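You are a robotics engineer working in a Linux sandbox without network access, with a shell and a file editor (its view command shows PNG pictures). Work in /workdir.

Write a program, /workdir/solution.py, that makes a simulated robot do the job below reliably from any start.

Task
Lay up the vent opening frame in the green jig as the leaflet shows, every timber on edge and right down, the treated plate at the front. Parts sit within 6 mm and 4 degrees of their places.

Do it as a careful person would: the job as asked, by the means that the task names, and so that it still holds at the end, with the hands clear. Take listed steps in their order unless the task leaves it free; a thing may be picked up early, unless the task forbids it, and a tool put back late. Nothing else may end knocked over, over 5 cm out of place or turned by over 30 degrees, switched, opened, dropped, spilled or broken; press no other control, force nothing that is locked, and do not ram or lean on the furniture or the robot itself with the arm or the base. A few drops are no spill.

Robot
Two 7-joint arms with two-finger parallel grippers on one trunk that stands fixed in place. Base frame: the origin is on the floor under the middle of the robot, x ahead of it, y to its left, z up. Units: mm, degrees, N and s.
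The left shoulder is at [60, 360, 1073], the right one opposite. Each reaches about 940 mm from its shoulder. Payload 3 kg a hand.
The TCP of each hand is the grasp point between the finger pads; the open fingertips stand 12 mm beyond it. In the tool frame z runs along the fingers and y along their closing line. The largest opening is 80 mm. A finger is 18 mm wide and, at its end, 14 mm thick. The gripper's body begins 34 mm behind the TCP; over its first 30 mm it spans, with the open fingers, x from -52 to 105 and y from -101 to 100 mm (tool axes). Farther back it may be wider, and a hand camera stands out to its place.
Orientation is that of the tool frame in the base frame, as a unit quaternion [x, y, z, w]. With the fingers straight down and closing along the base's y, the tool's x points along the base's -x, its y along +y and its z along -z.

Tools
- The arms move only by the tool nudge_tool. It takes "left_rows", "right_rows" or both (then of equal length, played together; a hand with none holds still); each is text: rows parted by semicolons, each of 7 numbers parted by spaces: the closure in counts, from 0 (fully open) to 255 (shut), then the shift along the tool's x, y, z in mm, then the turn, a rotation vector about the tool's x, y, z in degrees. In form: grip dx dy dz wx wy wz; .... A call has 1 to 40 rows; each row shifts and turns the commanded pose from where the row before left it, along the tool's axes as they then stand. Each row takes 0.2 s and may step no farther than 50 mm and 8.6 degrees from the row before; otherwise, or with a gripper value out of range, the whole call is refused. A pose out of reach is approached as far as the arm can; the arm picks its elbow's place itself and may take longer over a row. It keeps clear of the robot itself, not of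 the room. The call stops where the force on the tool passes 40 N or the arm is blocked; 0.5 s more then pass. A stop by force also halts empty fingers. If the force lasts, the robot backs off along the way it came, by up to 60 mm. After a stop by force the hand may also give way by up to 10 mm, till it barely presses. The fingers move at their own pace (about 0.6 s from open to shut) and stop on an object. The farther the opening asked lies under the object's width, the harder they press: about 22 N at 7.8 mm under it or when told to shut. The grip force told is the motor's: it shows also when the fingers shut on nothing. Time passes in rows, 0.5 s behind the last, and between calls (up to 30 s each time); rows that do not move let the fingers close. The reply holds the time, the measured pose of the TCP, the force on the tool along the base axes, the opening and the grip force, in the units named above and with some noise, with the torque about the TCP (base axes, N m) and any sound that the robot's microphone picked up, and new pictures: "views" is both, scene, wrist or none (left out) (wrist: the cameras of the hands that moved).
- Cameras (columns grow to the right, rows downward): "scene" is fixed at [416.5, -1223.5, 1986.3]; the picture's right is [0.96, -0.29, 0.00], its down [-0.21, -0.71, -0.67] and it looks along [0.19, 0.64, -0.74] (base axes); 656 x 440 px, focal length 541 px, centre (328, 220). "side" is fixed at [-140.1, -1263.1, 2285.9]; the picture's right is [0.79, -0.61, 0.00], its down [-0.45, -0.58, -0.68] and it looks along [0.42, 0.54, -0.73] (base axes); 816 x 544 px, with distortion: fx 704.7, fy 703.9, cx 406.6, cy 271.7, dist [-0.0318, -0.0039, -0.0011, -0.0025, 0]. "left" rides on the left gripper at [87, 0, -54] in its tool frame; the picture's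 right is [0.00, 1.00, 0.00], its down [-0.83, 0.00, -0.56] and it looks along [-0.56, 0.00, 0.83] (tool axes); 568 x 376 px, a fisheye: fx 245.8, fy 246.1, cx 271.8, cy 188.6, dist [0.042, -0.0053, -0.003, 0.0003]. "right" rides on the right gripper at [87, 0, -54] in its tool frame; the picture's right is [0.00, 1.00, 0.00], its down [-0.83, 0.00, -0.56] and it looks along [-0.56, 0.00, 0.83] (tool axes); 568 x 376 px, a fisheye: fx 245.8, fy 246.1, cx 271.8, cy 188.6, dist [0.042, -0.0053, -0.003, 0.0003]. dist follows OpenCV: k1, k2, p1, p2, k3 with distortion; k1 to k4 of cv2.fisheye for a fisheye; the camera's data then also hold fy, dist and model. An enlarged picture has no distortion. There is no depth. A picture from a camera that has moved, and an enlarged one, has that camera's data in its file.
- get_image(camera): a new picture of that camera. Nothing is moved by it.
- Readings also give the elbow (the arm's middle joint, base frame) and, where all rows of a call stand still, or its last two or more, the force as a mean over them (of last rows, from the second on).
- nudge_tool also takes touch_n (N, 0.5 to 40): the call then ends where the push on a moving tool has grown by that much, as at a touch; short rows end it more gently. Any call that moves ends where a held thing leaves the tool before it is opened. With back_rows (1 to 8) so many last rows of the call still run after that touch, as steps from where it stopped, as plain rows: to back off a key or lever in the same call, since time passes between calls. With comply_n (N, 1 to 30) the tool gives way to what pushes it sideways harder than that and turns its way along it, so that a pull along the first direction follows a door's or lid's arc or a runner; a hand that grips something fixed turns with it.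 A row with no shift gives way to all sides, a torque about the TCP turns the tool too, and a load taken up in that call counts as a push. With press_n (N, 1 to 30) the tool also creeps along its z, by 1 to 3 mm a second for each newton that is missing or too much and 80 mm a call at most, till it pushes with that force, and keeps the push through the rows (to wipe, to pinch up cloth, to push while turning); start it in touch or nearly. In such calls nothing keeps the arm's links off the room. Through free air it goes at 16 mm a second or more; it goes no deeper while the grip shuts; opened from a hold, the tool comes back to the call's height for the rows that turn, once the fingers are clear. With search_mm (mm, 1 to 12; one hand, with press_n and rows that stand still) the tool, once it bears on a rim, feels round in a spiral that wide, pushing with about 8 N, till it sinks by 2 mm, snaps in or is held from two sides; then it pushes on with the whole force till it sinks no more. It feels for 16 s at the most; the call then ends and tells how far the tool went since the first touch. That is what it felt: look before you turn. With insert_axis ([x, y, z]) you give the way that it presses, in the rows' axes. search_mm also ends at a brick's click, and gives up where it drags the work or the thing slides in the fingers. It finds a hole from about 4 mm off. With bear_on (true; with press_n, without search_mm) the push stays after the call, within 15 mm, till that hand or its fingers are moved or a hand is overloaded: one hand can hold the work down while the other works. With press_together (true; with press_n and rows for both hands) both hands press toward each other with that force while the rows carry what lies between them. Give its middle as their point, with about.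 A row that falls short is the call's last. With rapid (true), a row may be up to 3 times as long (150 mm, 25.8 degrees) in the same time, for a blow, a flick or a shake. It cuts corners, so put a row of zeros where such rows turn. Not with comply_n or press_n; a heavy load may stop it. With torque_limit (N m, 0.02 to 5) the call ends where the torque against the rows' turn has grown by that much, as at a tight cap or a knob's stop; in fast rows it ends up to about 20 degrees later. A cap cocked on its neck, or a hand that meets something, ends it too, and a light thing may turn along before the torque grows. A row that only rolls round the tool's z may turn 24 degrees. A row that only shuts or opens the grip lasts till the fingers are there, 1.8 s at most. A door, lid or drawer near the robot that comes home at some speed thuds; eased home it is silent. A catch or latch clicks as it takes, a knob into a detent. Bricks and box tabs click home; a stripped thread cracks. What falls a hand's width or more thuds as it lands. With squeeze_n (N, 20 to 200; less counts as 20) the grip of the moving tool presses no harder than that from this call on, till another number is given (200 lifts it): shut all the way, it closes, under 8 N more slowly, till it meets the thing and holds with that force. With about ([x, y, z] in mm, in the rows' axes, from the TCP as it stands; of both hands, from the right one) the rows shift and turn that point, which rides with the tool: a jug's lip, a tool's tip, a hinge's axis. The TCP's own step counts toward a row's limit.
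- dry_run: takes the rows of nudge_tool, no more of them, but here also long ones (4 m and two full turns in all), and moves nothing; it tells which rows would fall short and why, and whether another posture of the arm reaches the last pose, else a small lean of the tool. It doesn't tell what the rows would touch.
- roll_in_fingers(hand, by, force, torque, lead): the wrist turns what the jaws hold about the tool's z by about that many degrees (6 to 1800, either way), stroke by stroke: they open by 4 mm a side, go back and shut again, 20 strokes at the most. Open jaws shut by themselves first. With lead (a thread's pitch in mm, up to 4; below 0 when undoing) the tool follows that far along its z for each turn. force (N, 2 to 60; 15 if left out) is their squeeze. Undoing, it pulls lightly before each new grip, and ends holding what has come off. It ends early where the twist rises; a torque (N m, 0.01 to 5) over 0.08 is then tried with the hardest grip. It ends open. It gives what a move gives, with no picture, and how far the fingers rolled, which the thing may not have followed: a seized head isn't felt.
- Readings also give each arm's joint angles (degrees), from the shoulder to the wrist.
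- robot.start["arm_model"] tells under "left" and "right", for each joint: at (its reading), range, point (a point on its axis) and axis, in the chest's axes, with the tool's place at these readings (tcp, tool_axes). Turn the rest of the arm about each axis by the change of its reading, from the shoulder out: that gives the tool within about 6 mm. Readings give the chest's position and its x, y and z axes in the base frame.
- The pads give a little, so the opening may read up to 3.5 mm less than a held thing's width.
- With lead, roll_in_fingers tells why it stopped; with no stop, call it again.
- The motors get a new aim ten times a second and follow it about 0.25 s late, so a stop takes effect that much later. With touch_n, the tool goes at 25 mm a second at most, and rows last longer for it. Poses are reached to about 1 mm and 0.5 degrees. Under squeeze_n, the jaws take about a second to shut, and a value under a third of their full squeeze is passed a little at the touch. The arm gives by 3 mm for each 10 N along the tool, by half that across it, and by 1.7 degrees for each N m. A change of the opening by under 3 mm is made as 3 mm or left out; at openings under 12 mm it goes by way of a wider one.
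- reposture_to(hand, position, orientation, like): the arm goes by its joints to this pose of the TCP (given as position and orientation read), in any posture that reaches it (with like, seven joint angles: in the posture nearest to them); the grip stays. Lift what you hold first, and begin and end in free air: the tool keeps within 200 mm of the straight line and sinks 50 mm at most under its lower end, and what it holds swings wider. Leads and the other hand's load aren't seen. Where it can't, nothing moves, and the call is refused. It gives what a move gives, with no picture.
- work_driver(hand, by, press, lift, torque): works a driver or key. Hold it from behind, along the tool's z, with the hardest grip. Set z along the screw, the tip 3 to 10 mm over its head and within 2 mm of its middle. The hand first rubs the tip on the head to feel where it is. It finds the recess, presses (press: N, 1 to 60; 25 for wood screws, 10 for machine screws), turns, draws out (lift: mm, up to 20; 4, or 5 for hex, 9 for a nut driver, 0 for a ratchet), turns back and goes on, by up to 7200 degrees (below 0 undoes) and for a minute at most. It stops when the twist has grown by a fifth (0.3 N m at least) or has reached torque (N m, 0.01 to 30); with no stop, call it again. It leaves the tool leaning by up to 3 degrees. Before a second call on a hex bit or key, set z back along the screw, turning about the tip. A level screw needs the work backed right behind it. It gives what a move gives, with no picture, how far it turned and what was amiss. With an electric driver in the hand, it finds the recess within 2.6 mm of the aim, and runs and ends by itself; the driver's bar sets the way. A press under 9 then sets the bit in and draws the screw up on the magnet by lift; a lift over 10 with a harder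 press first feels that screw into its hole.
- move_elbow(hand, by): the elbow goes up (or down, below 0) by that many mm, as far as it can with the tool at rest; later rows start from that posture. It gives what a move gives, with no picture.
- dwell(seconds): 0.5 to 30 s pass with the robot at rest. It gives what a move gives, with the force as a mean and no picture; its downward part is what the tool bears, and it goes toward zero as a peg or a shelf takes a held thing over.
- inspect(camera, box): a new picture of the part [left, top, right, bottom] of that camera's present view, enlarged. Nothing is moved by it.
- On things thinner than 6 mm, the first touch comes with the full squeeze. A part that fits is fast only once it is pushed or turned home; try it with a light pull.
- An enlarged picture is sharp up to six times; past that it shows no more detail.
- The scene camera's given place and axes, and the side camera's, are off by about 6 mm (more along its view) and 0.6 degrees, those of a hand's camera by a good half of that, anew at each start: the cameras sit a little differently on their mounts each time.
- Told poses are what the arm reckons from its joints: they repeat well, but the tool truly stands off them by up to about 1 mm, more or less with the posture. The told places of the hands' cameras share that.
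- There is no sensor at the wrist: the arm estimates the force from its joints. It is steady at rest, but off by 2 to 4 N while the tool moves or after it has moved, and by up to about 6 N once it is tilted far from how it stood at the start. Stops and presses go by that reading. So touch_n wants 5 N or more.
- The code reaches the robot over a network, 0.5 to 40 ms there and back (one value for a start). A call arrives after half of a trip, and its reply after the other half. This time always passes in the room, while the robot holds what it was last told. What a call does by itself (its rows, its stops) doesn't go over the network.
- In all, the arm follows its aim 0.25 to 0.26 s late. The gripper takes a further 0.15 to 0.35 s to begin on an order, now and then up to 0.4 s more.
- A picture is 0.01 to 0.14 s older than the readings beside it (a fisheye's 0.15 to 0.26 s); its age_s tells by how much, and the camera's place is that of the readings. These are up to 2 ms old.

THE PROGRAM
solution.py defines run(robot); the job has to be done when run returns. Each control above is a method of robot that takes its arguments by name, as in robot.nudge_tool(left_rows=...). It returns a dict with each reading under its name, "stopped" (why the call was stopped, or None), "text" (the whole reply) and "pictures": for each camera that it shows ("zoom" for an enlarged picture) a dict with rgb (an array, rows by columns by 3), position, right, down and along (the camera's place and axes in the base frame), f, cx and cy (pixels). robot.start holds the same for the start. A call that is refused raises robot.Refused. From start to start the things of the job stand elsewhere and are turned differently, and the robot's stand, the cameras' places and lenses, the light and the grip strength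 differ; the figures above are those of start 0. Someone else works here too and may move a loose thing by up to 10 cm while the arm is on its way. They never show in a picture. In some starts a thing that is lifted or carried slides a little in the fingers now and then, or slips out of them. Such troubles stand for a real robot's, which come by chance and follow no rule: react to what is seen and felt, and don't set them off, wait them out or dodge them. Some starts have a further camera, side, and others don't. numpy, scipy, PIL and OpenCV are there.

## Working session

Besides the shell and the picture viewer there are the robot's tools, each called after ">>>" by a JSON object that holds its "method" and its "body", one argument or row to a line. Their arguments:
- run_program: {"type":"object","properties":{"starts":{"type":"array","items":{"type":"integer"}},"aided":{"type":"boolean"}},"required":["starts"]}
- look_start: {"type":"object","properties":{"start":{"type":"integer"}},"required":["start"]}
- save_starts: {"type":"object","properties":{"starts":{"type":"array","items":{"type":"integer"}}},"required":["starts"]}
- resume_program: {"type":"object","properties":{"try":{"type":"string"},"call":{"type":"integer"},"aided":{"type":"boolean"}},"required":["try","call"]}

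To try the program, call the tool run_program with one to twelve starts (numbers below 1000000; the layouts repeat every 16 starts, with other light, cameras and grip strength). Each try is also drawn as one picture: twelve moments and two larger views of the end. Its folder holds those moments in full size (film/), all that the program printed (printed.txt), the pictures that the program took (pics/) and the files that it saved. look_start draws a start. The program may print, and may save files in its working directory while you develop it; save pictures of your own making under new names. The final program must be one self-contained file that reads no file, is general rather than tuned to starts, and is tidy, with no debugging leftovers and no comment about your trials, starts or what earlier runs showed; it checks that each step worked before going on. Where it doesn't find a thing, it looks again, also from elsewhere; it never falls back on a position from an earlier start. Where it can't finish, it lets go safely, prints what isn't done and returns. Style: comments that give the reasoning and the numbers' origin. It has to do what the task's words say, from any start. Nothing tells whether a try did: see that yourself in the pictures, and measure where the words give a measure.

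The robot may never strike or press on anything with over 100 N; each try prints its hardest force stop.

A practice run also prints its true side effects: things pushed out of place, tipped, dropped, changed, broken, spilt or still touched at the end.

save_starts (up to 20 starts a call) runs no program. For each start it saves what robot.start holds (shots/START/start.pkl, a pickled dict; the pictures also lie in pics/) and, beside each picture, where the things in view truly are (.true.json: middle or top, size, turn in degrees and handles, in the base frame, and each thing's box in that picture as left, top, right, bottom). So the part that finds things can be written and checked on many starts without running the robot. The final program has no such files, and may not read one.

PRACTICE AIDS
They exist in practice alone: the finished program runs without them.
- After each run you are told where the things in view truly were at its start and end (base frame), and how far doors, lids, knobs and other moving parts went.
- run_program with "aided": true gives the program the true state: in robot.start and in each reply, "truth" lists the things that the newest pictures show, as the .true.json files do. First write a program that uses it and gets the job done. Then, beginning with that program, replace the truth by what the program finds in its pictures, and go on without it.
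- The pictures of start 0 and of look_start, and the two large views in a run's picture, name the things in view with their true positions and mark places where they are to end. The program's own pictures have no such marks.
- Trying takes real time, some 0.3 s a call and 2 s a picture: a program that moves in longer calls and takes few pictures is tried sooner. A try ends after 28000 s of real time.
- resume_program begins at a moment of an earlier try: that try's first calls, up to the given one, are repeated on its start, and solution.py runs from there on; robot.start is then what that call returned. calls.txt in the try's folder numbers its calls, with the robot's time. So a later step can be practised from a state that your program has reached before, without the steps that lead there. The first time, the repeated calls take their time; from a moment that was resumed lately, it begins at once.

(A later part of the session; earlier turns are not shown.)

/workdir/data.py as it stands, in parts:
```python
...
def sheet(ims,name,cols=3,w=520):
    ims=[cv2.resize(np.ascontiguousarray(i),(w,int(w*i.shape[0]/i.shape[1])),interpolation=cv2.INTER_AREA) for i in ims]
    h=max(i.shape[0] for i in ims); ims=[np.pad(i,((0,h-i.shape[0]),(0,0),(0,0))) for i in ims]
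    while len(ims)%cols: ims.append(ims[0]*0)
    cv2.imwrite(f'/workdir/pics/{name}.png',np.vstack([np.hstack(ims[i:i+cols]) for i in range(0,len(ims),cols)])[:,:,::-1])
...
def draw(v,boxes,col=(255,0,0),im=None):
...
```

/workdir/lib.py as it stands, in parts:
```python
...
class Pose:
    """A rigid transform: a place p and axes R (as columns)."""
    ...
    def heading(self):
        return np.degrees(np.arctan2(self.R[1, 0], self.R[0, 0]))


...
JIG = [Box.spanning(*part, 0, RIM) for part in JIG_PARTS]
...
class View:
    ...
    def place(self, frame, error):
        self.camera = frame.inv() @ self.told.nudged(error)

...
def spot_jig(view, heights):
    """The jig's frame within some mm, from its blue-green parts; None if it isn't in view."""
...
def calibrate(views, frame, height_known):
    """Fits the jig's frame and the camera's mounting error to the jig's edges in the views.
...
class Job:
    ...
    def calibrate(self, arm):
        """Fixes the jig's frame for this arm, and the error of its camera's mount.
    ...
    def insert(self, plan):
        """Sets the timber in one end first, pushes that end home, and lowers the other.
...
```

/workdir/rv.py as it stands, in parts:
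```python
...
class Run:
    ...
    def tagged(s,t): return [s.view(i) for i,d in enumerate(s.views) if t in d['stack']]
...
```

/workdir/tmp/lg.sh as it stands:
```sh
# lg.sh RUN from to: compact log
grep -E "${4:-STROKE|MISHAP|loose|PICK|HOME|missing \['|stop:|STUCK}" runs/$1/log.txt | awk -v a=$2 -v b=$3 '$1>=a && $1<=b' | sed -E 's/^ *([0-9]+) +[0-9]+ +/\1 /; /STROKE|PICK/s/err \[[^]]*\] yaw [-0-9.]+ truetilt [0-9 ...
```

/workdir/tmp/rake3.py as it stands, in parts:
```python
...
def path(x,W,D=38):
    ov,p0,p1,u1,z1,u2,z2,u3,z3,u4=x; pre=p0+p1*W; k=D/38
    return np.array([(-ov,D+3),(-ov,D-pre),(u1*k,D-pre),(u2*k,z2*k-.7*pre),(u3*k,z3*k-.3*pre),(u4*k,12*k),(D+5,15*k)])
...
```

>>> {"method": "run_program", "body": {
  "starts": [64,65,66,67,68,69,70,71,72,73],
  "aided": true
}}

```text
start 64: the program ran to its end; ended at 2117 s after 1261 calls; force stops 0; side effects: none; picture: runs/046_start64/film.png
truly, at the start (base frame, mm): treated sole plate middle [708.0, 263.0, 844.0], turned -3.0 degrees; top plate middle [742.0, -558.0, 844.0], turned -3.0 degrees; king stud middle [598.0, 178.0, 844.0], turned 6.0 degrees; king stud middle [819.0, -467.0, 844.0], turned 2.0 degrees; header piece middle [763.0, 344.0, 844.0], turned 3.0 degrees; header piece middle [740.0, -649.0, 844.0], turned 1.0 degrees; jack stud middle [610.0, 456.0, 844.0], turned -19.0 degrees; jack stud middle [834.0, 454.0, 844.0], turned 11.0 degrees; cripple block middle [798.0, 178.0, 844.0], turned 1.0 degrees; cripple block middle [599.0, -474.0, 844.0], turned -1.0 degrees; cripple block middle [508.0, -478.0, 844.0], turned 17.0 degrees; rough sill middle [778.0, -730.0, 844.0], turned -4.0 degrees
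truly, at the end (base frame, mm): treated sole plate middle [549.0, -151.0, 862.0], turned -90.0 degrees; top plate middle [872.0, -150.0, 862.0], turned 90.0 degrees; king stud middle [700.0, 214.0, 842.0], turned -9.0 degrees; king stud middle [710.0, -372.0, 862.0], turned 0.0 degrees; header piece middle [828.0, 454.0, 844.0], turned -15.0 degrees; header piece middle [740.0, -649.0, 844.0], turned 1.0 degrees; jack stud middle [610.0, 456.0, 844.0], turned -19.0 degrees; jack stud middle [827.0, 380.0, 844.0], turned -15.0 degrees; cripple block middle [841.0, 255.0, 819.0], turned -23.0 degrees; cripple block middle [599.0, -474.0, 844.0], turned -1.0 degrees; cripple block middle [508.0, -478.0, 844.0], turned 17.0 degrees; rough sill middle [778.0, -730.0, 844.0], turned -4.0 degrees
Looking again, as FORCED drop
Looking again, as a timber isn't where it was
Looking again, as FORCED drop
Looking again, as FORCED drop
Stopped, as too many moves have failed
Not in place: king stud, header, header, jack stud, jack stud, cripple, cripple, cripple, sill
[198] MISHAP FORCED drop [  1. 219. 173.]
[257] FAKE move [-0.6 19.6  0. ]
[266] MISHAP a timber isn't where it was [122. 623.  26.]
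[345] MISHAP FORCED drop [ 76. 605.  74.]
[379] MISHAP FORCED drop [ 76. 604.  75.]
[1258] STUCK too many moves have failed
[1261] END 2624s real, 259 views, open 9

start 65: the program ran to its end; ended at 1632 s after 919 calls; force stops 0; side effects: none; picture: runs/046_start65/film.png
truly, at the start (base frame, mm): treated sole plate middle [705.0, 259.0, 844.0], turned 4.0 degrees; top plate middle [785.0, -572.0, 844.0], turned 1.0 degrees; king stud middle [632.0, 174.0, 844.0], turned 0.0 degrees; king stud middle [817.0, -485.0, 844.0], turned 1.0 degrees; header piece middle [695.0, 355.0, 844.0], turned 0.0 degrees; header piece middle [664.0, -647.0, 844.0], turned 1.0 degrees; jack stud middle [574.0, 449.0, 844.0], turned 3.0 degrees; jack stud middle [816.0, 427.0, 844.0], turned 3.0 degrees; cripple block middle [828.0, 172.0, 844.0], turned 4.0 degrees; cripple block middle [613.0, -476.0, 844.0], turned -4.0 degrees; cripple block middle [482.0, -486.0, 844.0], turned -4.0 degrees; rough sill middle [775.0, -755.0, 844.0], turned 11.0 degrees
truly, at the end (base frame, mm): treated sole plate middle [612.0, 155.0, 848.0], turned -4.0 degrees; top plate middle [785.0, -572.0, 844.0], turned 1.0 degrees; king stud middle [639.0, 243.0, 819.0], turned -6.0 degrees; king stud middle [817.0, -485.0, 844.0], turned 1.0 degrees; header piece middle [695.0, 355.0, 844.0], turned 0.0 degrees; header piece middle [664.0, -647.0, 844.0], turned 1.0 degrees; jack stud middle [574.0, 449.0, 844.0], turned 3.0 degrees; jack stud middle [816.0, 427.0, 844.0], turned 3.0 degrees; cripple block middle [828.0, 207.0, 844.0], turned -5.0 degrees; cripple block middle [613.0, -476.0, 844.0], turned -4.0 degrees; cripple block middle [482.0, -486.0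, 844.0], turned -4.0 degrees; rough sill middle [775.0, -755.0, 844.0], turned 11.0 degrees
Looking again, as FORCED drop
Looking again, as the sole plate doesn't go into its place
Looking again, as the arm was held up
Looking again, as the sole plate doesn't go into its place
Looking again, as FORCED drop
Looking again, as the sole plate doesn't go into its place
Looking again, as a timber isn't where it was
Looking again, as the arm was held up
Stopped, as no sole plate can be got to its place
Not in place: sole plate, top plate, king stud, king stud, header, header, jack stud, jack stud, cripple, cripple, cripple, sill
[411] MISHAP the sole plate doesn't go into its place [-162.    0.   44.]
[415] MISHAP FORCED drop [-119.  294.  142.]
[562] MISHAP a timber isn't where it was [-96. 286.  38.]
[679]    SHORT  row 5 (row 5: joint 1 at its end (1 is at the shoulder); short by 4.0 mm and 1.0 degrees)
[679] MISHAP the arm was held up [ -2. 670. 326.]
[680]    SHORT  row 3 (row 3: joint 1 at its end (1 is at the shoulder); short by 7.0 mm and 0.0 degrees)
[915] STUCK no sole plate can be got to its place
[919] END 1840s real, 235 views, open 12

start 66: the program ran to its end; ended at 1231 s after 670 calls; force stops 0; side effects: none; picture: runs/046_start66/film.png
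truly, at the start (base frame, mm): treated sole plate middle [714.0, 256.0, 844.0], turned 2.0 degrees; top plate middle [781.0, -575.0, 844.0], turned 1.0 degrees; king stud middle [611.0, 177.0, 844.0], turned 3.0 degrees; king stud middle [813.0, -479.0, 844.0], turned 9.0 degrees; header piece middle [782.0, 331.0, 844.0], turned 1.0 degrees; header piece middle [710.0, -652.0, 844.0], turned 1.0 degrees; jack stud middle [598.0, 450.0, 844.0], turned 23.0 degrees; jack stud middle [859.0, 439.0, 844.0], turned -14.0 degrees; cripple block middle [915.0, 190.0, 844.0], turned -1.0 degrees; cripple block middle [592.0, -484.0, 844.0], turned -2.0 degrees; cripple block middle [485.0, -455.0, 844.0], turned -8.0 degrees; rough sill middle [735.0, -745.0, 844.0], turned 6.0 degrees
truly, at the end (base frame, mm): treated sole plate middle [548.0, -149.0, 862.0], turned -90.0 degrees; top plate middle [872.0, -149.0, 862.0], turned 90.0 degrees; king stud middle [710.0, 73.0, 862.0], turned 0.0 degrees; king stud middle [711.0, -373.0, 862.0], turned 0.0 degrees; header piece middle [795.0, -149.0, 862.0], turned 90.0 degrees; header piece middle [833.0, -149.0, 862.0], turned 90.0 degrees; jack stud middle [671.0, 34.0, 862.0], turned 0.0 degrees; jack stud middle [671.0, -334.0, 862.0], turned 0.0 degrees; cripple block middle [602.0, -5.0, 862.0], turned 0.0 degrees; cripple block middle [602.0, -295.0, 862.0], turned 0.0 degrees; cripple block middle [603.0, -150.0, 862.0], turned 0.0 degrees; rough sill middle [658.0, -150.0, 862.0], turned 90.0 degrees
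Looking again, as FORCED drop
Looking again, as a timber isn't where it was
Looking again, as FORCED drop
Looking again, as FORCED drop
The frame is laid up.
[119] MISHAP FORCED drop [-96. 159. 153.]
[276] FAKE move [ 7.9 -8.9  0. ]
[285] MISHAP a timber isn't where it was [   6. -511.   26.]
[319] MISHAP FORCED drop [ 83. -41. 171.]
[532] MISHAP FORCED drop [ -76. -140.  161.]
[670] END 1278s real, 144 views, open 0

start 67: the program ran to its end; ended at 1699 s after 954 calls; force stops 0; side effects: none; picture: runs/046_start67/film.png
truly, at the start (base frame, mm): treated sole plate middle [742.0, 255.0, 844.0], turned 2.0 degrees; top plate middle [807.0, -550.0, 844.0], turned 2.0 degrees; king stud middle [617.0, 169.0, 844.0], turned 3.0 degrees; king stud middle [845.0, -464.0, 844.0], turned 3.0 degrees; header piece middle [711.0, 345.0, 844.0], turned 2.0 degrees; header piece middle [769.0, -628.0, 844.0], turned 0.0 degrees; jack stud middle [565.0, 454.0, 844.0], turned 6.0 degrees; jack stud middle [846.0, 451.0, 844.0], turned 15.0 degrees; cripple block middle [866.0, 185.0, 844.0], turned 1.0 degrees; cripple block middle [600.0, -484.0, 844.0], turned 5.0 degrees; cripple block middle [511.0, -533.0, 844.0], turned 3.0 degrees; rough sill middle [636.0, -754.0, 844.0], turned 11.0 degrees
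truly, at the end (base frame, mm): 
Looking again, as a timber isn't where it was
Looking again, as FORCED drop
Looking again, as FORCED drop
Looking again, as FORCED drop
Looking again, as a timber isn't where it was
The frame is laid up.
[118] FAKE move [25.6  2.9  0. ]
[127] MISHAP a timber isn't where it was [ 120. -398.   26.]
[162] MISHAP FORCED drop [ 127. -169.  155.]
[268] MISHAP FORCED drop [   0. -218.  174.]
[407] MISHAP FORCED drop [   3. -213.  172.]
[780] MISHAP a timber isn't where it was [-80. 354.  26.]
[954] END 1713s real, 216 views, open 0

start 68: the program ran to its end; ended at 2005 s after 1090 calls; force stops 0; side effects: none; picture: runs/046_start68/film.png
truly, at the start (base frame, mm): treated sole plate middle [814.0, 255.0, 844.0], turned -2.0 degrees; top plate middle [725.0, -543.0, 844.0], turned 1.0 degrees; king stud middle [608.0, 193.0, 844.0], turned 0.0 degrees; king stud middle [820.0, -484.0, 844.0], turned 0.0 degrees; header piece middle [650.0, 337.0, 844.0], turned 1.0 degrees; header piece middle [703.0, -641.0, 844.0], turned -1.0 degrees; jack stud middle [605.0, 451.0, 844.0], turned 16.0 degrees; jack stud middle [860.0, 409.0, 844.0], turned 2.0 degrees; cripple block middle [829.0, 182.0, 844.0], turned 0.0 degrees; cripple block middle [605.0, -476.0, 844.0], turned 2.0 degrees; cripple block middle [513.0, -476.0, 844.0], turned 12.0 degrees; rough sill middle [697.0, -755.0, 844.0], turned 3.0 degrees
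truly, at the end (base frame, mm): 
Looking again, as a timber slipped from the fingers
Looking again, as a timber isn't where it was
Looking again, as FORCED drop
Looking again, as FORCED drop
Looking again, as a timber isn't where it was
Looking again, as a timber isn't where it was
Looking again, as FORCED drop
Looking again, as a timber slipped from the fingers
Looking again, as a timber slipped from the fingers
Looking again, as a timber slipped from the fingers
The frame is laid up.
[241] MISHAP FORCED drop [   1. -219.  174.]
[352] MISHAP a timber isn't where it was [-62. 328.   2.]
[428] MISHAP a timber isn't where it was [-59. 420.   1.]
[463] MISHAP FORCED drop [ -2. 225. 174.]
[494] MISHAP a timber slipped from the fingers [-31. 306.  89.]
[526] MISHAP a timber slipped from the fingers [-31. 305. 154.]
[596] MISHAP a timber slipped from the fingers [ -10. -491.  109.]
[1090] END 2092s real, 234 views, open 0

start 69: the program ran to its end; ended at 2245 s after 1303 calls; force stops 0; side effects: none; picture: runs/046_start69/film.png
truly, at the start (base frame, mm): treated sole plate middle [768.0, 262.0, 844.0], turned 0.0 degrees; top plate middle [734.0, -561.0, 844.0], turned -3.0 degrees; king stud middle [634.0, 177.0, 844.0], turned 6.0 degrees; king stud middle [830.0, -491.0, 844.0], turned -1.0 degrees; header piece middle [687.0, 350.0, 844.0], turned -1.0 degrees; header piece middle [717.0, -626.0, 844.0], turned 0.0 degrees; jack stud middle [600.0, 448.0, 844.0], turned -4.0 degrees; jack stud middle [932.0, 429.0, 844.0], turned -4.0 degrees; cripple block middle [843.0, 195.0, 844.0], turned -2.0 degrees; cripple block middle [625.0, -466.0, 844.0], turned -8.0 degrees; cripple block middle [518.0, -495.0, 844.0], turned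 1.0 degrees; rough sill middle [649.0, -697.0, 844.0], turned -3.0 degrees
truly, at the end (base frame, mm): treated sole plate middle [549.0, -149.0, 862.0], turned -90.0 degrees; top plate middle [872.0, -150.0, 862.0], turned -90.0 degrees; king stud middle [711.0, 73.0, 862.0], turned 0.0 degrees; king stud middle [711.0, -372.0, 862.0], turned 0.0 degrees; header piece middle [796.0, -149.0, 862.0], turned 90.0 degrees; header piece middle [834.0, -149.0, 862.0], turned -90.0 degrees; jack stud middle [671.0, 35.0, 862.0], turned 0.0 degrees; jack stud middle [637.0, 204.0, 844.0], turned 0.0 degrees; cripple block middle [843.0, 195.0, 844.0], turned -2.0 degrees; cripple block middle [583.0, -528.0, 819.0], turned -36.0 degrees; cripple block middle [719.0, -501.0, 844.0], turned -90.0 degrees; rough sill middle [638.0, -683.0, 844.0], turned 150.0 degrees
Looking again, as FORCED drop
Looking again, as FORCED drop
Looking again, as FORCED drop
Looking again, as a timber isn't where it was
Stopped, as too many moves have failed
Not in place: jack stud, cripple, cripple, cripple, sill
[198] MISHAP FORCED drop [   1. -219.  175.]
[218] FAKE move [-10.7  -3.    0. ]
[269] MISHAP FORCED drop [ -54. -472.   74.]
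[398] MISHAP FORCED drop [ -74. -488.   74.]
[1134] MISHAP a timber isn't where it was [-152.  353.   26.]
[1299] STUCK too many moves have failed
[1303] END 4021s real, 259 views, open 5

start 70: the program ran to its end; ended at 588 s after 356 calls; force stops 0; side effects: none; picture: runs/046_start70/film.png
truly, at the start (base frame, mm): treated sole plate middle [790.0, 253.0, 844.0], turned 2.0 degrees; top plate middle [769.0, -552.0, 844.0], turned 3.0 degrees; king stud middle [602.0, 187.0, 844.0], turned -1.0 degrees; king stud middle [821.0, -481.0, 844.0], turned 1.0 degrees; header piece middle [736.0, 337.0, 844.0], turned 0.0 degrees; header piece middle [677.0, -639.0, 844.0], turned -3.0 degrees; jack stud middle [566.0, 408.0, 844.0], turned -4.0 degrees; jack stud middle [790.0, 400.0, 844.0], turned 2.0 degrees; cripple block middle [917.0, 164.0, 844.0], turned 4.0 degrees; cripple block middle [596.0, -461.0, 844.0], turned -1.0 degrees; cripple block middle [505.0, -478.0, 844.0], turned 1.0 degrees; rough sill middle [749.0, -743.0, 844.0], turned -2.0 degrees
truly, at the end (base frame, mm): treated sole plate middle [790.0, 253.0, 844.0], turned 2.0 degrees; top plate middle [769.0, -552.0, 844.0], turned 3.0 degrees; king stud middle [602.0, 187.0, 844.0], turned -1.0 degrees; king stud middle [821.0, -481.0, 844.0], turned 1.0 degrees; header piece middle [736.0, 337.0, 844.0], turned 0.0 degrees; header piece middle [677.0, -639.0, 844.0], turned -3.0 degrees; jack stud middle [566.0, 408.0, 844.0], turned -4.0 degrees; jack stud middle [790.0, 400.0, 844.0], turned 2.0 degrees; cripple block middle [963.0, 164.0, 835.0], turned 75.0 degrees; cripple block middle [596.0, -461.0, 844.0], turned -1.0 degrees; cripple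 block middle [505.0, -478.0, 844.0], turned 1.0 degrees; rough sill middle [749.0, -743.0, 844.0], turned -2.0 degrees
Looking again, as FORCED drop
Stopped, as not found: cripple
Not in place: sole plate, top plate, king stud, king stud, header, header, jack stud, jack stud, cripple, cripple, cripple, sill
[100] MISHAP FORCED drop [101. 322.  74.]
[353] STUCK not found: cripple
[356] END 621s real, 92 views, open 12

start 71: the simulator could not run this start; take another

start 72: the simulator could not run this start; take another

start 73: the program ran to its end; ended at 1141 s after 634 calls; force stops 0; side effects: none; picture: runs/046_start73/film.png
truly, at the start (base frame, mm): treated sole plate middle [778.0, 270.0, 844.0], turned 3.0 degrees; top plate middle [684.0, -545.0, 844.0], turned -1.0 degrees; king stud middle [588.0, 170.0, 844.0], turned 2.0 degrees; king stud middle [835.0, -479.0, 844.0], turned 1.0 degrees; header piece middle [690.0, 342.0, 844.0], turned 2.0 degrees; header piece middle [711.0, -641.0, 844.0], turned 0.0 degrees; jack stud middle [564.0, 446.0, 844.0], turned -24.0 degrees; jack stud middle [783.0, 457.0, 844.0], turned -27.0 degrees; cripple block middle [818.0, 184.0, 844.0], turned 9.0 degrees; cripple block middle [620.0, -479.0, 844.0], turned -8.0 degrees; cripple block middle [488.0, -471.0, 844.0], turned -18.0 degrees; rough sill middle [654.0, -743.0, 844.0], turned 1.0 degrees
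truly, at the end (base frame, mm): treated sole plate middle [548.0, -149.0, 862.0], turned -90.0 degrees; top plate middle [872.0, -150.0, 862.0], turned 90.0 degrees; king stud middle [711.0, 73.0, 862.0], turned 0.0 degrees; king stud middle [710.0, -373.0, 862.0], turned 0.0 degrees; header piece middle [795.0, -151.0, 862.0], turned -90.0 degrees; header piece middle [834.0, -149.0, 862.0], turned 90.0 degrees; jack stud middle [671.0, 33.0, 862.0], turned 0.0 degrees; jack stud middle [672.0, -334.0, 862.0], turned 0.0 degrees; cripple block middle [602.0, -5.0, 862.0], turned 0.0 degrees; cripple block middle [603.0, -295.0, 862.0], turned 0.0 degrees; cripple block middle [603.0, -150.0, 862.0], turned 0.0 degrees; rough sill middle [658.0, -149.0, 862.0], turned 90.0 degrees
Looking again, as FORCED drop
Looking again, as FORCED drop
Looking again, as FORCED drop
The frame is laid up.
[166] MISHAP FORCED drop [-27. 250. 173.]
[188] FAKE move [ 4.9 -0.5  0. ]
[301] MISHAP FORCED drop [-138.  357.   74.]
[422] MISHAP FORCED drop [ -41. -179.  175.]
[634] END 1193s real, 138 views, open 0
```

```bash
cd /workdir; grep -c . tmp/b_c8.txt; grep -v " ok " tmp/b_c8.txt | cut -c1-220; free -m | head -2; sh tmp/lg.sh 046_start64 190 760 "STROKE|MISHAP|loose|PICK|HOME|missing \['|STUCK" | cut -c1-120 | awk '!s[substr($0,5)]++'
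```

```text
277
17 FAIL 24s kin flat pitched bench low | lki rki:drag0 rki:drag34 rki:drag29 rki:drag17 rki:drag19 rki:drag0 rki:drag40 rki:drag45 rki:drag31 FLOOR  
46 TIMEOUT
66 FAIL 93s top lean level jig low | rto:drag83 rki>17,-390 rto:drag8 rto:drag101 rto:drag141 rto:drag170 rto:drag207 rto:drag236 rto:drag275 rto:drag190 STUCK no top plate can be got to its place  
103 FAIL 13s kin edge pitched jig low | rki>-6,-367 STUCK no top plate can be got to its place  
141 FAIL 13s kin edge pitched jig low | rki>11,-409 STUCK no top plate can be got to its place  
190 TIMEOUT
225 FAIL 95s sol flat level jig high | lso:drag0 lso:drag26 lso:rake38 lso:drag19 lso:drag26 lso:rake39 lso:rake2 lso rto lki rki rhe rhe:home12 lhe>-163,352 rhe lja lja>-103,352 rja rcr rcr:home14 rcr rcr:home14  
242 TIMEOUT
294 FAIL 86s top flat pitched jig high | rto:rake14 !was rto:rake22 !was rto:rake37 rto:rake43 rto:rake46 rto:drag20 rto:rake30 rto:drag12 rto:drag20 rto:rake35 rto:drag18 rto:rake46 rto:drag17 rto:drag0 rto:rake10 rto:d
305 FAIL 20s kin edge pitched jig low | lki>-54,383 STUCK no top plate can be got to its place  
331 TIMEOUT
356 TIMEOUT
376 FAIL 203s top edge pitched jig low | rto:drag101 lto:drag123 rto:drag106 rto:drag93 rto:drag136 rto:drag156 lto:drag168 rto:drag152 rto:drag194 rto:drag194 lto:drag214 rto:drag181 rto:drag155 rto:drag242 rto:drag257 
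               total        used        free      shared  buff/cache   available
Mem:            3984         437        3459          13         330        3547
198 MISHAP FORCED drop [1 219 173]
218 loose king stud [-10 364 24] h171 t71 err [-0 0 0] yaw 0 truetilt 73
218 missing ['cripple']
239 loose king stud [-10 364 24] h170 t68 err [-0 0 -0] yaw -0 truetilt 73
257 loose cripple [132 403 1] h157 t90 err [1 -1 -0] yaw 0 truetilt 90
257 PICK left jack stud [122 623 26] h10 t0 d18 L0 u0 o52 r0 -> bench [-183 544 26]
266 MISHAP a timber isn't where it was [122 623 26]
285 loose king stud [-10 364 23] h171 t73 err [-0 0 -0] yaw 0 truetilt 73
285 loose jack stud [123 603 26] h-169 t0 err [-0 -0 0] yaw -0 truetilt 0
285 PICK left jack stud [123 603 26] h-169 t0 d18 L0 u0 o52 r0 -> bench [-183 544 26]
305 PICK left header [53 493 26] h2 t0 d18 L0 u0 o52 r0 -> bench [76 604 26]
328 PICK left header [76 604 26] h-30 t0 d18 L0 u0 o52 r0 -> bench [76 604 26]
345 MISHAP FORCED drop [76 605 74]
365 loose header [77 606 26] h148 t0 err [-0 0 0] yaw -0 truetilt 0
365 PICK left header [77 606 26] h148 t0 d18 L-5 u0 o52 r0 -> bench [76 604 26]
379 MISHAP FORCED drop [76 604 75]
399 loose header [76 604 27] h148 t0 err [-1 -0 1] yaw -0 truetilt 0
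399 PICK left header [76 604 27] h148 t0 d18 L5 u0 o52 r0 -> bench [56 604 26]
419 PICK left header [56 604 26] h150 t0 d18 L5 u0 o52 r0 -> bench [76 604 26]
440 PICK left header [76 603 26] h150 t0 d18 L0 u0 o52 r0 -> bench [116 574 26]
461 PICK left jack stud [-183 544 26] h179 t0 d18 L0 u0 o52 r0 -> bench [-163 544 26]
482 PICK left jack stud [-163 544 26] h165 t0 d18 L0 u0 o52 r0 -> bench [-163 544 26]
503 PICK left jack stud [-163 543 26] h165 t0 d18 L0 u0 o52 r0 -> bench [-163 529 26]
524 PICK left jack stud [-162 529 26] h180 t0 d18 L0 u0 o52 r0 -> bench [-163 529 26]
545 PICK left jack stud [-162 529 26] h180 t0 d18 L-5 u0 o52 r0 -> bench [-163 514 26]
565 PICK left jack stud [-163 514 26] h180 t0 d18 L5 u0 o52 r0 -> bench [-163 544 26]
586 PICK left jack stud [-163 544 26] h165 t0 d18 L-5 u0 o52 r0 -> bench [-163 514 26]
607 PICK left jack stud [-163 514 26] h180 t0 d18 L0 u0 o52 r0 -> bench [-183 529 26]
628 PICK left jack stud [-183 529 26] h180 t0 d18 L5 u0 o52 r0 -> bench [-183 499 26]
649 PICK left jack stud [-183 499 26] h-150 t0 d18 L0 u0 o52 r0 -> bench [-163 544 26]
669 PICK left jack stud [-163 544 26] h165 t0 d18 L5 u0 o52 r0 -> bench [-183 544 26]
690 PICK left jack stud [-183 544 26] h165 t0 d18 L5 u0 o52 r0 -> bench [-183 499 26]
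711 PICK left jack stud [-183 499 26] h-150 t0 d18 L0 u0 o52 r0 -> bench [-163 514 26]
732 PICK left jack stud [-162 514 26] h180 t0 d18 L-5 u0 o52 r0 -> bench [-183 559 26]
753 PICK left jack stud [-183 559 26] h150 t0 d18 L0 u0 o52 r0 -> bench [-163 544 26]
```

```bash
cd /workdir; F="STROKE|MISHAP|loose|PICK|HOME|missing \['|STUCK"; sh tmp/lg.sh 046_start65 0 1000 "$F|SHORT|feel|hold sl" | cut -c1-125 | awk '!s[substr($0,5)]++' | sed -n 1,75p
```

```text
27 feel True tcp [16 -109 52] F [-0 0 1] 
67 feel True tcp [16 110 54] F [0 0 0] 
89 PICK left sole plate [-5 389 26] h3 t0 d18 L0 u0 o52 r0 -> slot [-162 -2 123]
98 feel False tcp [-5 390 52] F [-0 0 -1] 
102 hold slide 1 swing 0 score 0.36
103 MISHAP FORCED drop [-81 201 151]
125 loose sole plate [-32 280 114] h-92 t7 err [-0 -19 -0] yaw -0 truetilt 8
125 PICK right sole plate [-32 280 114] h-92 t7 d18 L0 u0 o52 r0 -> slot [-162 -2 123]
142 feel False tcp [-32 277 140] F [-0 0 0] 
146 hold slide 1 swing 1 score 0.34
149 hold slide -0 swing -0 score 0.33
151 feel False tcp [-162 -0 91] F [-1 0 -7] sole plate [-162 -0 63] h-90 t0 err [-1 -21 -1] yaw -0 truetilt 5
153 hold slide 0 swing -3 score 0.33
156 hold slide -1 swing -0 score 0.36
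158 feel False tcp [-163 -1 91] F [0 -0 -5] sole plate [-163 -1 63] h-90 t0 err [-1 -21 -0] yaw -0 truetilt 5
160 hold slide 0 swing -4 score 0.32
163 hold slide 3 swing 0 score 0.37
165 feel True tcp [-161 -0 107] F [-1 0 -7] sole plate [-161 -0 75] h-90 t0 err [-1 -19 -1] yaw 0 truetilt 1
167 hold slide -0 swing -0 score 0.34
172 feel False tcp [-162 -5 95] F [-0 -1 -6] sole plate [-162 -4 63] h-90 t0 err [-2 -21 -2] yaw -0 truetilt 5
174 hold slide 1 swing -2 score 0.32
175 feel True tcp [-162 -4 94] F [-1 -0 -6] sole plate [-162 -3 61] h-90 t1 err [-1 -20 -2] yaw -0 truetilt 5
177 hold slide 1 swing -0 score 0.33
178 MISHAP the sole plate doesn't go into its place [-162 0 44]
181 hold slide -1 swing -3 score 0.33
184 hold slide -2 swing 1 score 0.36
186 feel True tcp [-128 382 58] F [-1 -0 -6] sole plate [-128 382 28] h-0 t0 err [-1 -18 1] yaw -0 truetilt 0
209 PICK right sole plate [-62 363 26] h0 t0 d18 L-10 u0 o52 r0 -> slot [-162 -2 123]
214 SHORT s far as the arm can: row 2 (row 2: the arm is stretched; short by 4 mm and 0 degrees)
214 MISHAP the arm was held up [-68 358 133]
215 SHORT far as the arm can: row 4 (row 4: the arm is stretched; short by 14 mm and 0 degrees)
236 loose sole plate [-127 380 26] h-0 t0 err [-0 -20 0] yaw -0 truetilt 0
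236 PICK right sole plate [-127 380 26] h-0 t0 d18 L10 u0 o52 r0 -> slot [-162 -2 123]
247 feel False tcp [-127 382 53] F [-1 -0 0] 
251 hold slide -0 swing 0 score 0.31
256 feel False tcp [-162 0 91] F [-0 -1 -1] sole plate [-162 -0 64] h-90 t0 err [-2 -22 0] yaw -0 truetilt 5
258 hold slide 3 swing -1 score 0.34
259 feel True tcp [-162 -0 90] F [-1 -0 -9] sole plate [-162 -0 60] h-90 t0 err [-1 -22 -3] yaw -0 truetilt 5
261 hold slide -2 swing -2 score 0.34
264 hold slide -0 swing -1 score 0.36
266 feel False tcp [-164 0 91] F [2 -0 -5] sole plate [-163 0 63] h-90 t0 err [-1 -21 -0] yaw -0 truetilt 5
268 hold slide 3 swing -0 score 0.35
269 feel True tcp [-163 0 91] F [-0 0 -4] sole plate [-163 0 60] h-90 t0 err [-1 -21 -3] yaw -0 truetilt 5
274 hold slide 0 swing -3 score 0.38
276 feel False tcp [-161 0 96] F [-5 -2 -3] sole plate [-161 0 64] h-90 t0 err [-1 -22 0] yaw -0 truetilt 5
278 hold slide -0 swing -1 score 0.38
279 feel True tcp [-161 0 96] F [-1 -2 -6] sole plate [-161 0 64] h-90 t0 err [-1 -22 0] yaw -0 truetilt 5
281 hold slide 2 swing -2 score 0.37
284 hold slide 2 swing -0 score 0.43
286 feel False tcp [-162 0 99] F [-1 -0 -5] sole plate [-162 0 63] h-90 t0 err [-1 -22 -1] yaw -0 truetilt 5
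288 hold slide 1 swing -2 score 0.38
292 hold slide 0 swing -0 score 0.45
295 hold slide -1 swing 0 score 0.48
297 feel False tcp [-109 381 62] F [-3 -0 -7] sole plate [-109 381 24] h-0 t0 err [-0 -19 -2] yaw -0 truetilt 0
320 PICK left sole plate [-109 381 26] h0 t0 d18 L0 u0 o52 r0 -> slot [-162 -2 123]
332 feel False tcp [-109 381 52] F [1 -0 -2] 
336 hold slide 1 swing 0 score 0.32
337 MISHAP FORCED drop [-154 40 150]
360 loose sole plate [-132 142 101] h-89 t5 err [-0 -19 -1] yaw 0 truetilt 5
360 PICK right sole plate [-132 142 101] h-89 t5 d18 L0 u0 o52 r0 -> slot [-162 -2 123]
375 feel False tcp [-133 140 128] F [-1 0 0] 
379 hold slide 0 swing 0 score 0.29
382 hold slide -0 swing 0 score 0.33
384 feel False tcp [-162 1 90] F [-1 -2 -2] sole plate [-162 0 64] h-90 t0 err [-1 -22 0] yaw 0 truetilt 5
386 hold slide 2 swing -3 score 0.31
389 hold slide -1 swing -0 score 0.32
391 feel False tcp [-163 -1 90] F [0 0 -7] sole plate [-163 -1 62] h-90 t0 err [-1 -21 -1] yaw -0 truetilt 5
393 hold slide 0 swing -3 score 0.32
396 hold slide 2 swing -0 score 0.37
398 feel False tcp [-161 -3 95] F [-5 -1 -1] sole plate [-161 -4 64] h-90 t0 err [-1 -23 0] yaw -0 truetilt 5
400 hold slide 1 swing -3 score 0.32
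403 hold slide 1 swing -0 score 0.37
405 feel False tcp [-162 -6 95] F [-0 -0 -4] sole plate [-162 -6 63] h-90 t0 err [-1 -22 -0] yaw 0 truetilt 5
407 hold slide 1 swing -1 score 0.34
408 feel True tcp [-162 -6 95] F [-1 -2 -5] sole plate [-162 -6 61] h-90 t0 err [-1 -22 -2] yaw 0 truetilt 5
```

```bash
cd /workdir; grep -E " cal |seen|leaflet" runs/046_start65/log.txt | cut -c1-150 | head -8; grep -h " cal " runs/046_start6[4-9]/log.txt runs/046_start7*/log.txt| cut -c12-110; python rv.py 046_start65 143 167 143
```

```text
  28    41 cal right [ 712.  -130.9  818.6] 0.03 [ 0.1  0.5  0.1 -0.1 -0.3 -0.1]
  43    63   seen top plate [  73.8 -441.4   26.5] h0.7 t0.0 err [ -1.2 -19.4   0.5] yaw -0.3 truetilt 0
  43    63   seen header [ -46.3 -515.7   26.5] h1.4 t0.0 err [ -0.3 -18.7   0.5] yaw 0.4 truetilt 0
  43    63   seen king stud [ 105.5 -354.    26.5] h1.0 t0.0 err [ -1.5 -19.    0.5] yaw 0.0 truetilt 0
  43    63   seen sill [  63.9 -623.8   26.5] h11.1 t0.0 err [ -1.1 -18.8   0.5] yaw 0.1 truetilt 0
  43    63   seen cripple [ -97.8 -344.9   26.5] h176.0 t0.0 err [ -0.8 -18.9   0.5] yaw -0.0 truetilt 0
  43    63   seen cripple [-229.  -356.1   26.5] h174.7 t0.0 err [ -1.  -20.1   0.5] yaw -1.3 truetilt 0
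  68   107 cal left [ 712.2 -130.3  818.7] 0.01 [ 4.4  1.3 -1.   0.3 -0.1 -0. ]
cal right [ 710.4 -149.3  817.7] 0.17 [ 1.2  3.3  0.2  0.2  0.  -0.2]
cal left [ 711.1 -150.1  818.3] 0.04 [ 4.3  0.2 -3.   0.2 -0.  -0.2]
cal right [ 712.  -130.9  818.6] 0.03 [ 0.1  0.5  0.1 -0.1 -0.3 -0.1]
cal left [ 712.2 -130.3  818.7] 0.01 [ 4.4  1.3 -1.   0.3 -0.1 -0. ]
cal right [ 711.4 -149.7  818.7] 0.12 [ 0.1 -3.3  2.6  0.1  0.4 -0.1]
cal left [ 712.2 -149.2  818.5] 0.22 [-0.9 -0.   1.8  0.3  0.1 -0. ]
cal right [ 711.  -149.8  817.6] 0.05 [ 2.5  0.5  0.7  0.  -0.1  0.3]
cal left [ 711.4 -148.8  817.5] 0.18 [ 1.1 -1.2  5.6 -0.1 -0.3 -0.1]
cal right [ 710.8 -149.7  818.2] 0.14 [-1.4 -2.7 -1.4 -0.1 -0.2 -0.3]
cal left [ 711.2 -149.3  817.8] 0.17 [-2.5  2.  -0.5 -0.2 -0.1  0.1]
cal right [ 710.8 -150.5  817.9] -0.03 [-2.3  3.1 -2.3 -0.1  0.   0.3]
cal left [ 711.1 -149.7  817.6] 0.12 [-3.1  0.3 -3.9 -0.   0.2  0.1]
cal right [ 710.1 -149.3  817.5] 0.14 [-3.2 -2.3 -0.1 -0.   0.2 -0.3]
cal left [ 711.1 -149.7  818.3] 0.01 [ 5.4 -0.9 -1.1  0.2 -0.4  0.4]
cal right [ 710.8 -149.8  817.9] 0.1 [-2.1 -0.3 -0.4 -0.1  0.4  0.1]
cal left [ 711.2 -149.7  818.1] 0.13 [ 0.8  0.4  3.7  0.1 -0.  -0.4]
cal right [ 710.9 -150.   818. ] -0.01 [-1.  -1.3  7.2  0.  -0.4 -0. ]
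cal left [ 711.  -150.4  818.2] 0.03 [ 0.7 -0.7 -1.3 -0.   0.1  0.1]
cal right [ 710.4 -150.1  817.5] -0.0 [-1.2  0.6  7.1  0.   0.2  0.1]
cal left [ 710.  -150.   817.4] -0.04 [-1.1  0.8  2.7  0.3  0.2  0.3]
```

View /workdir/runs/046_start65/film.png

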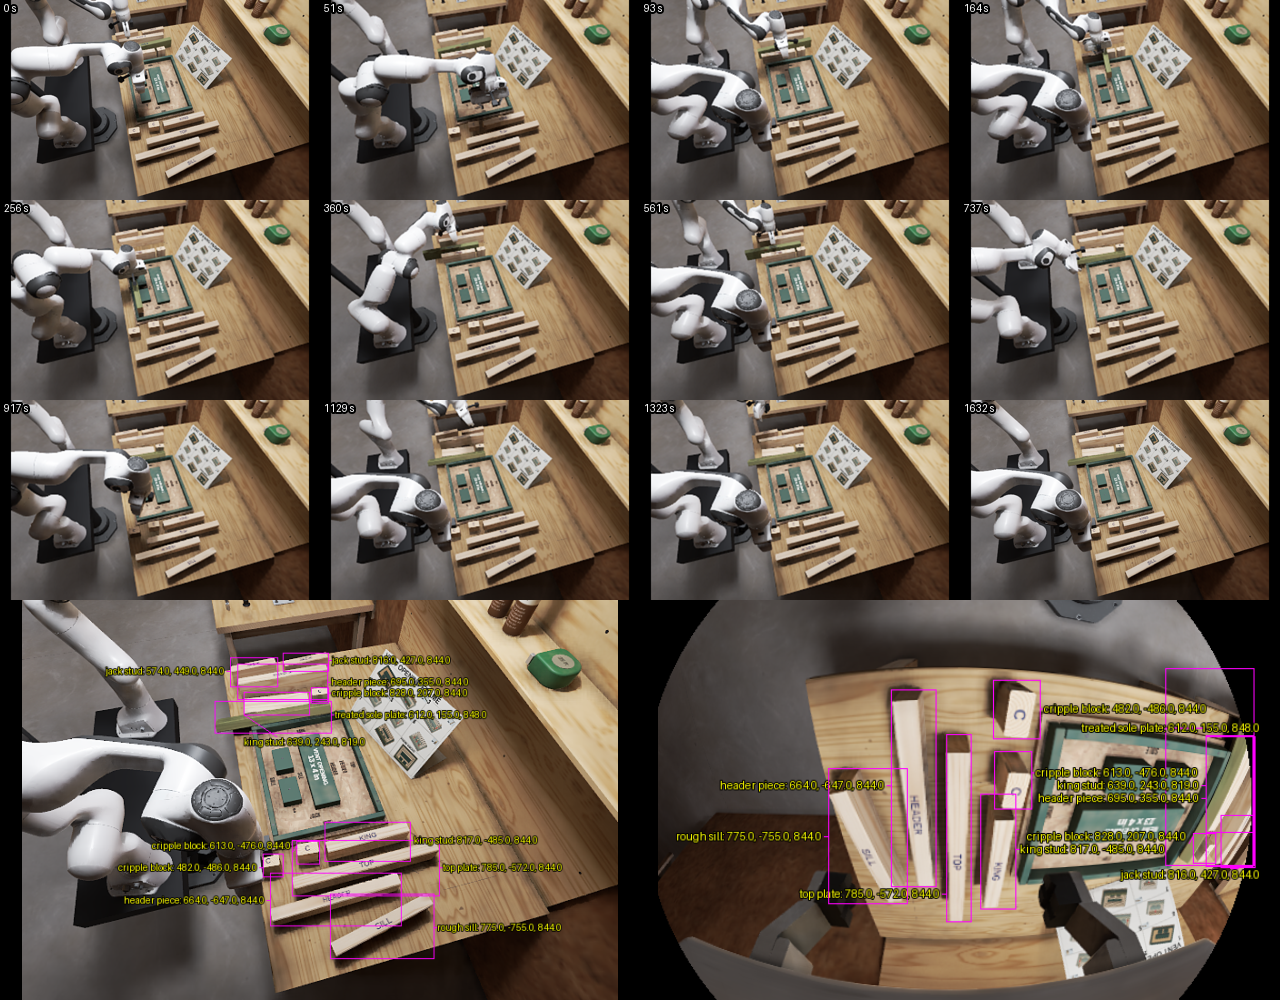

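```bash
cd /workdir; cat > tmp/t4.py <<'EOF'
import sys; sys.path.insert(0,'/workdir')
import numpy as np, lib, rv, cv2
from lib import *; from data import sheet,draw
np.set_printoptions(suppress=True,linewidth=200,precision=1)
r=rv.Run('046_start65'); v0=r.tagged('find_jig'); print(len(v0)); f=spot_jig(v0[-1],range(740,901,20)); print(f.p,f.heading())
V=r.tagged('calibrate')[:6]; fr,e,m=calibrate(V,f,False); print(fr.p,e,m)
v0[-1].place(f,np.zeros(6))
sheet([draw(v,JIG) for v in [v0[-1]]+V[:5]],'a',3,420)
fr,e,m=calibrate(V,Pose((711,-150,818)),False); print(fr.p,e,m)
EOF
OMP_NUM_THREADS=1 python tmp/t4.py
```

```text
1
[ 711.1 -144.2  800. ] 0.0
[ 711.8 -130.9  816.8] [ 0.1 -0.6  1.7 -0.1 -0.3 -0.1] 0.2401852266874145
[ 711.7 -149.8  815.6] [ 0.3 -1.1  2.6 -0.1 -0.3 -0.2] 0.2516415735840052
```

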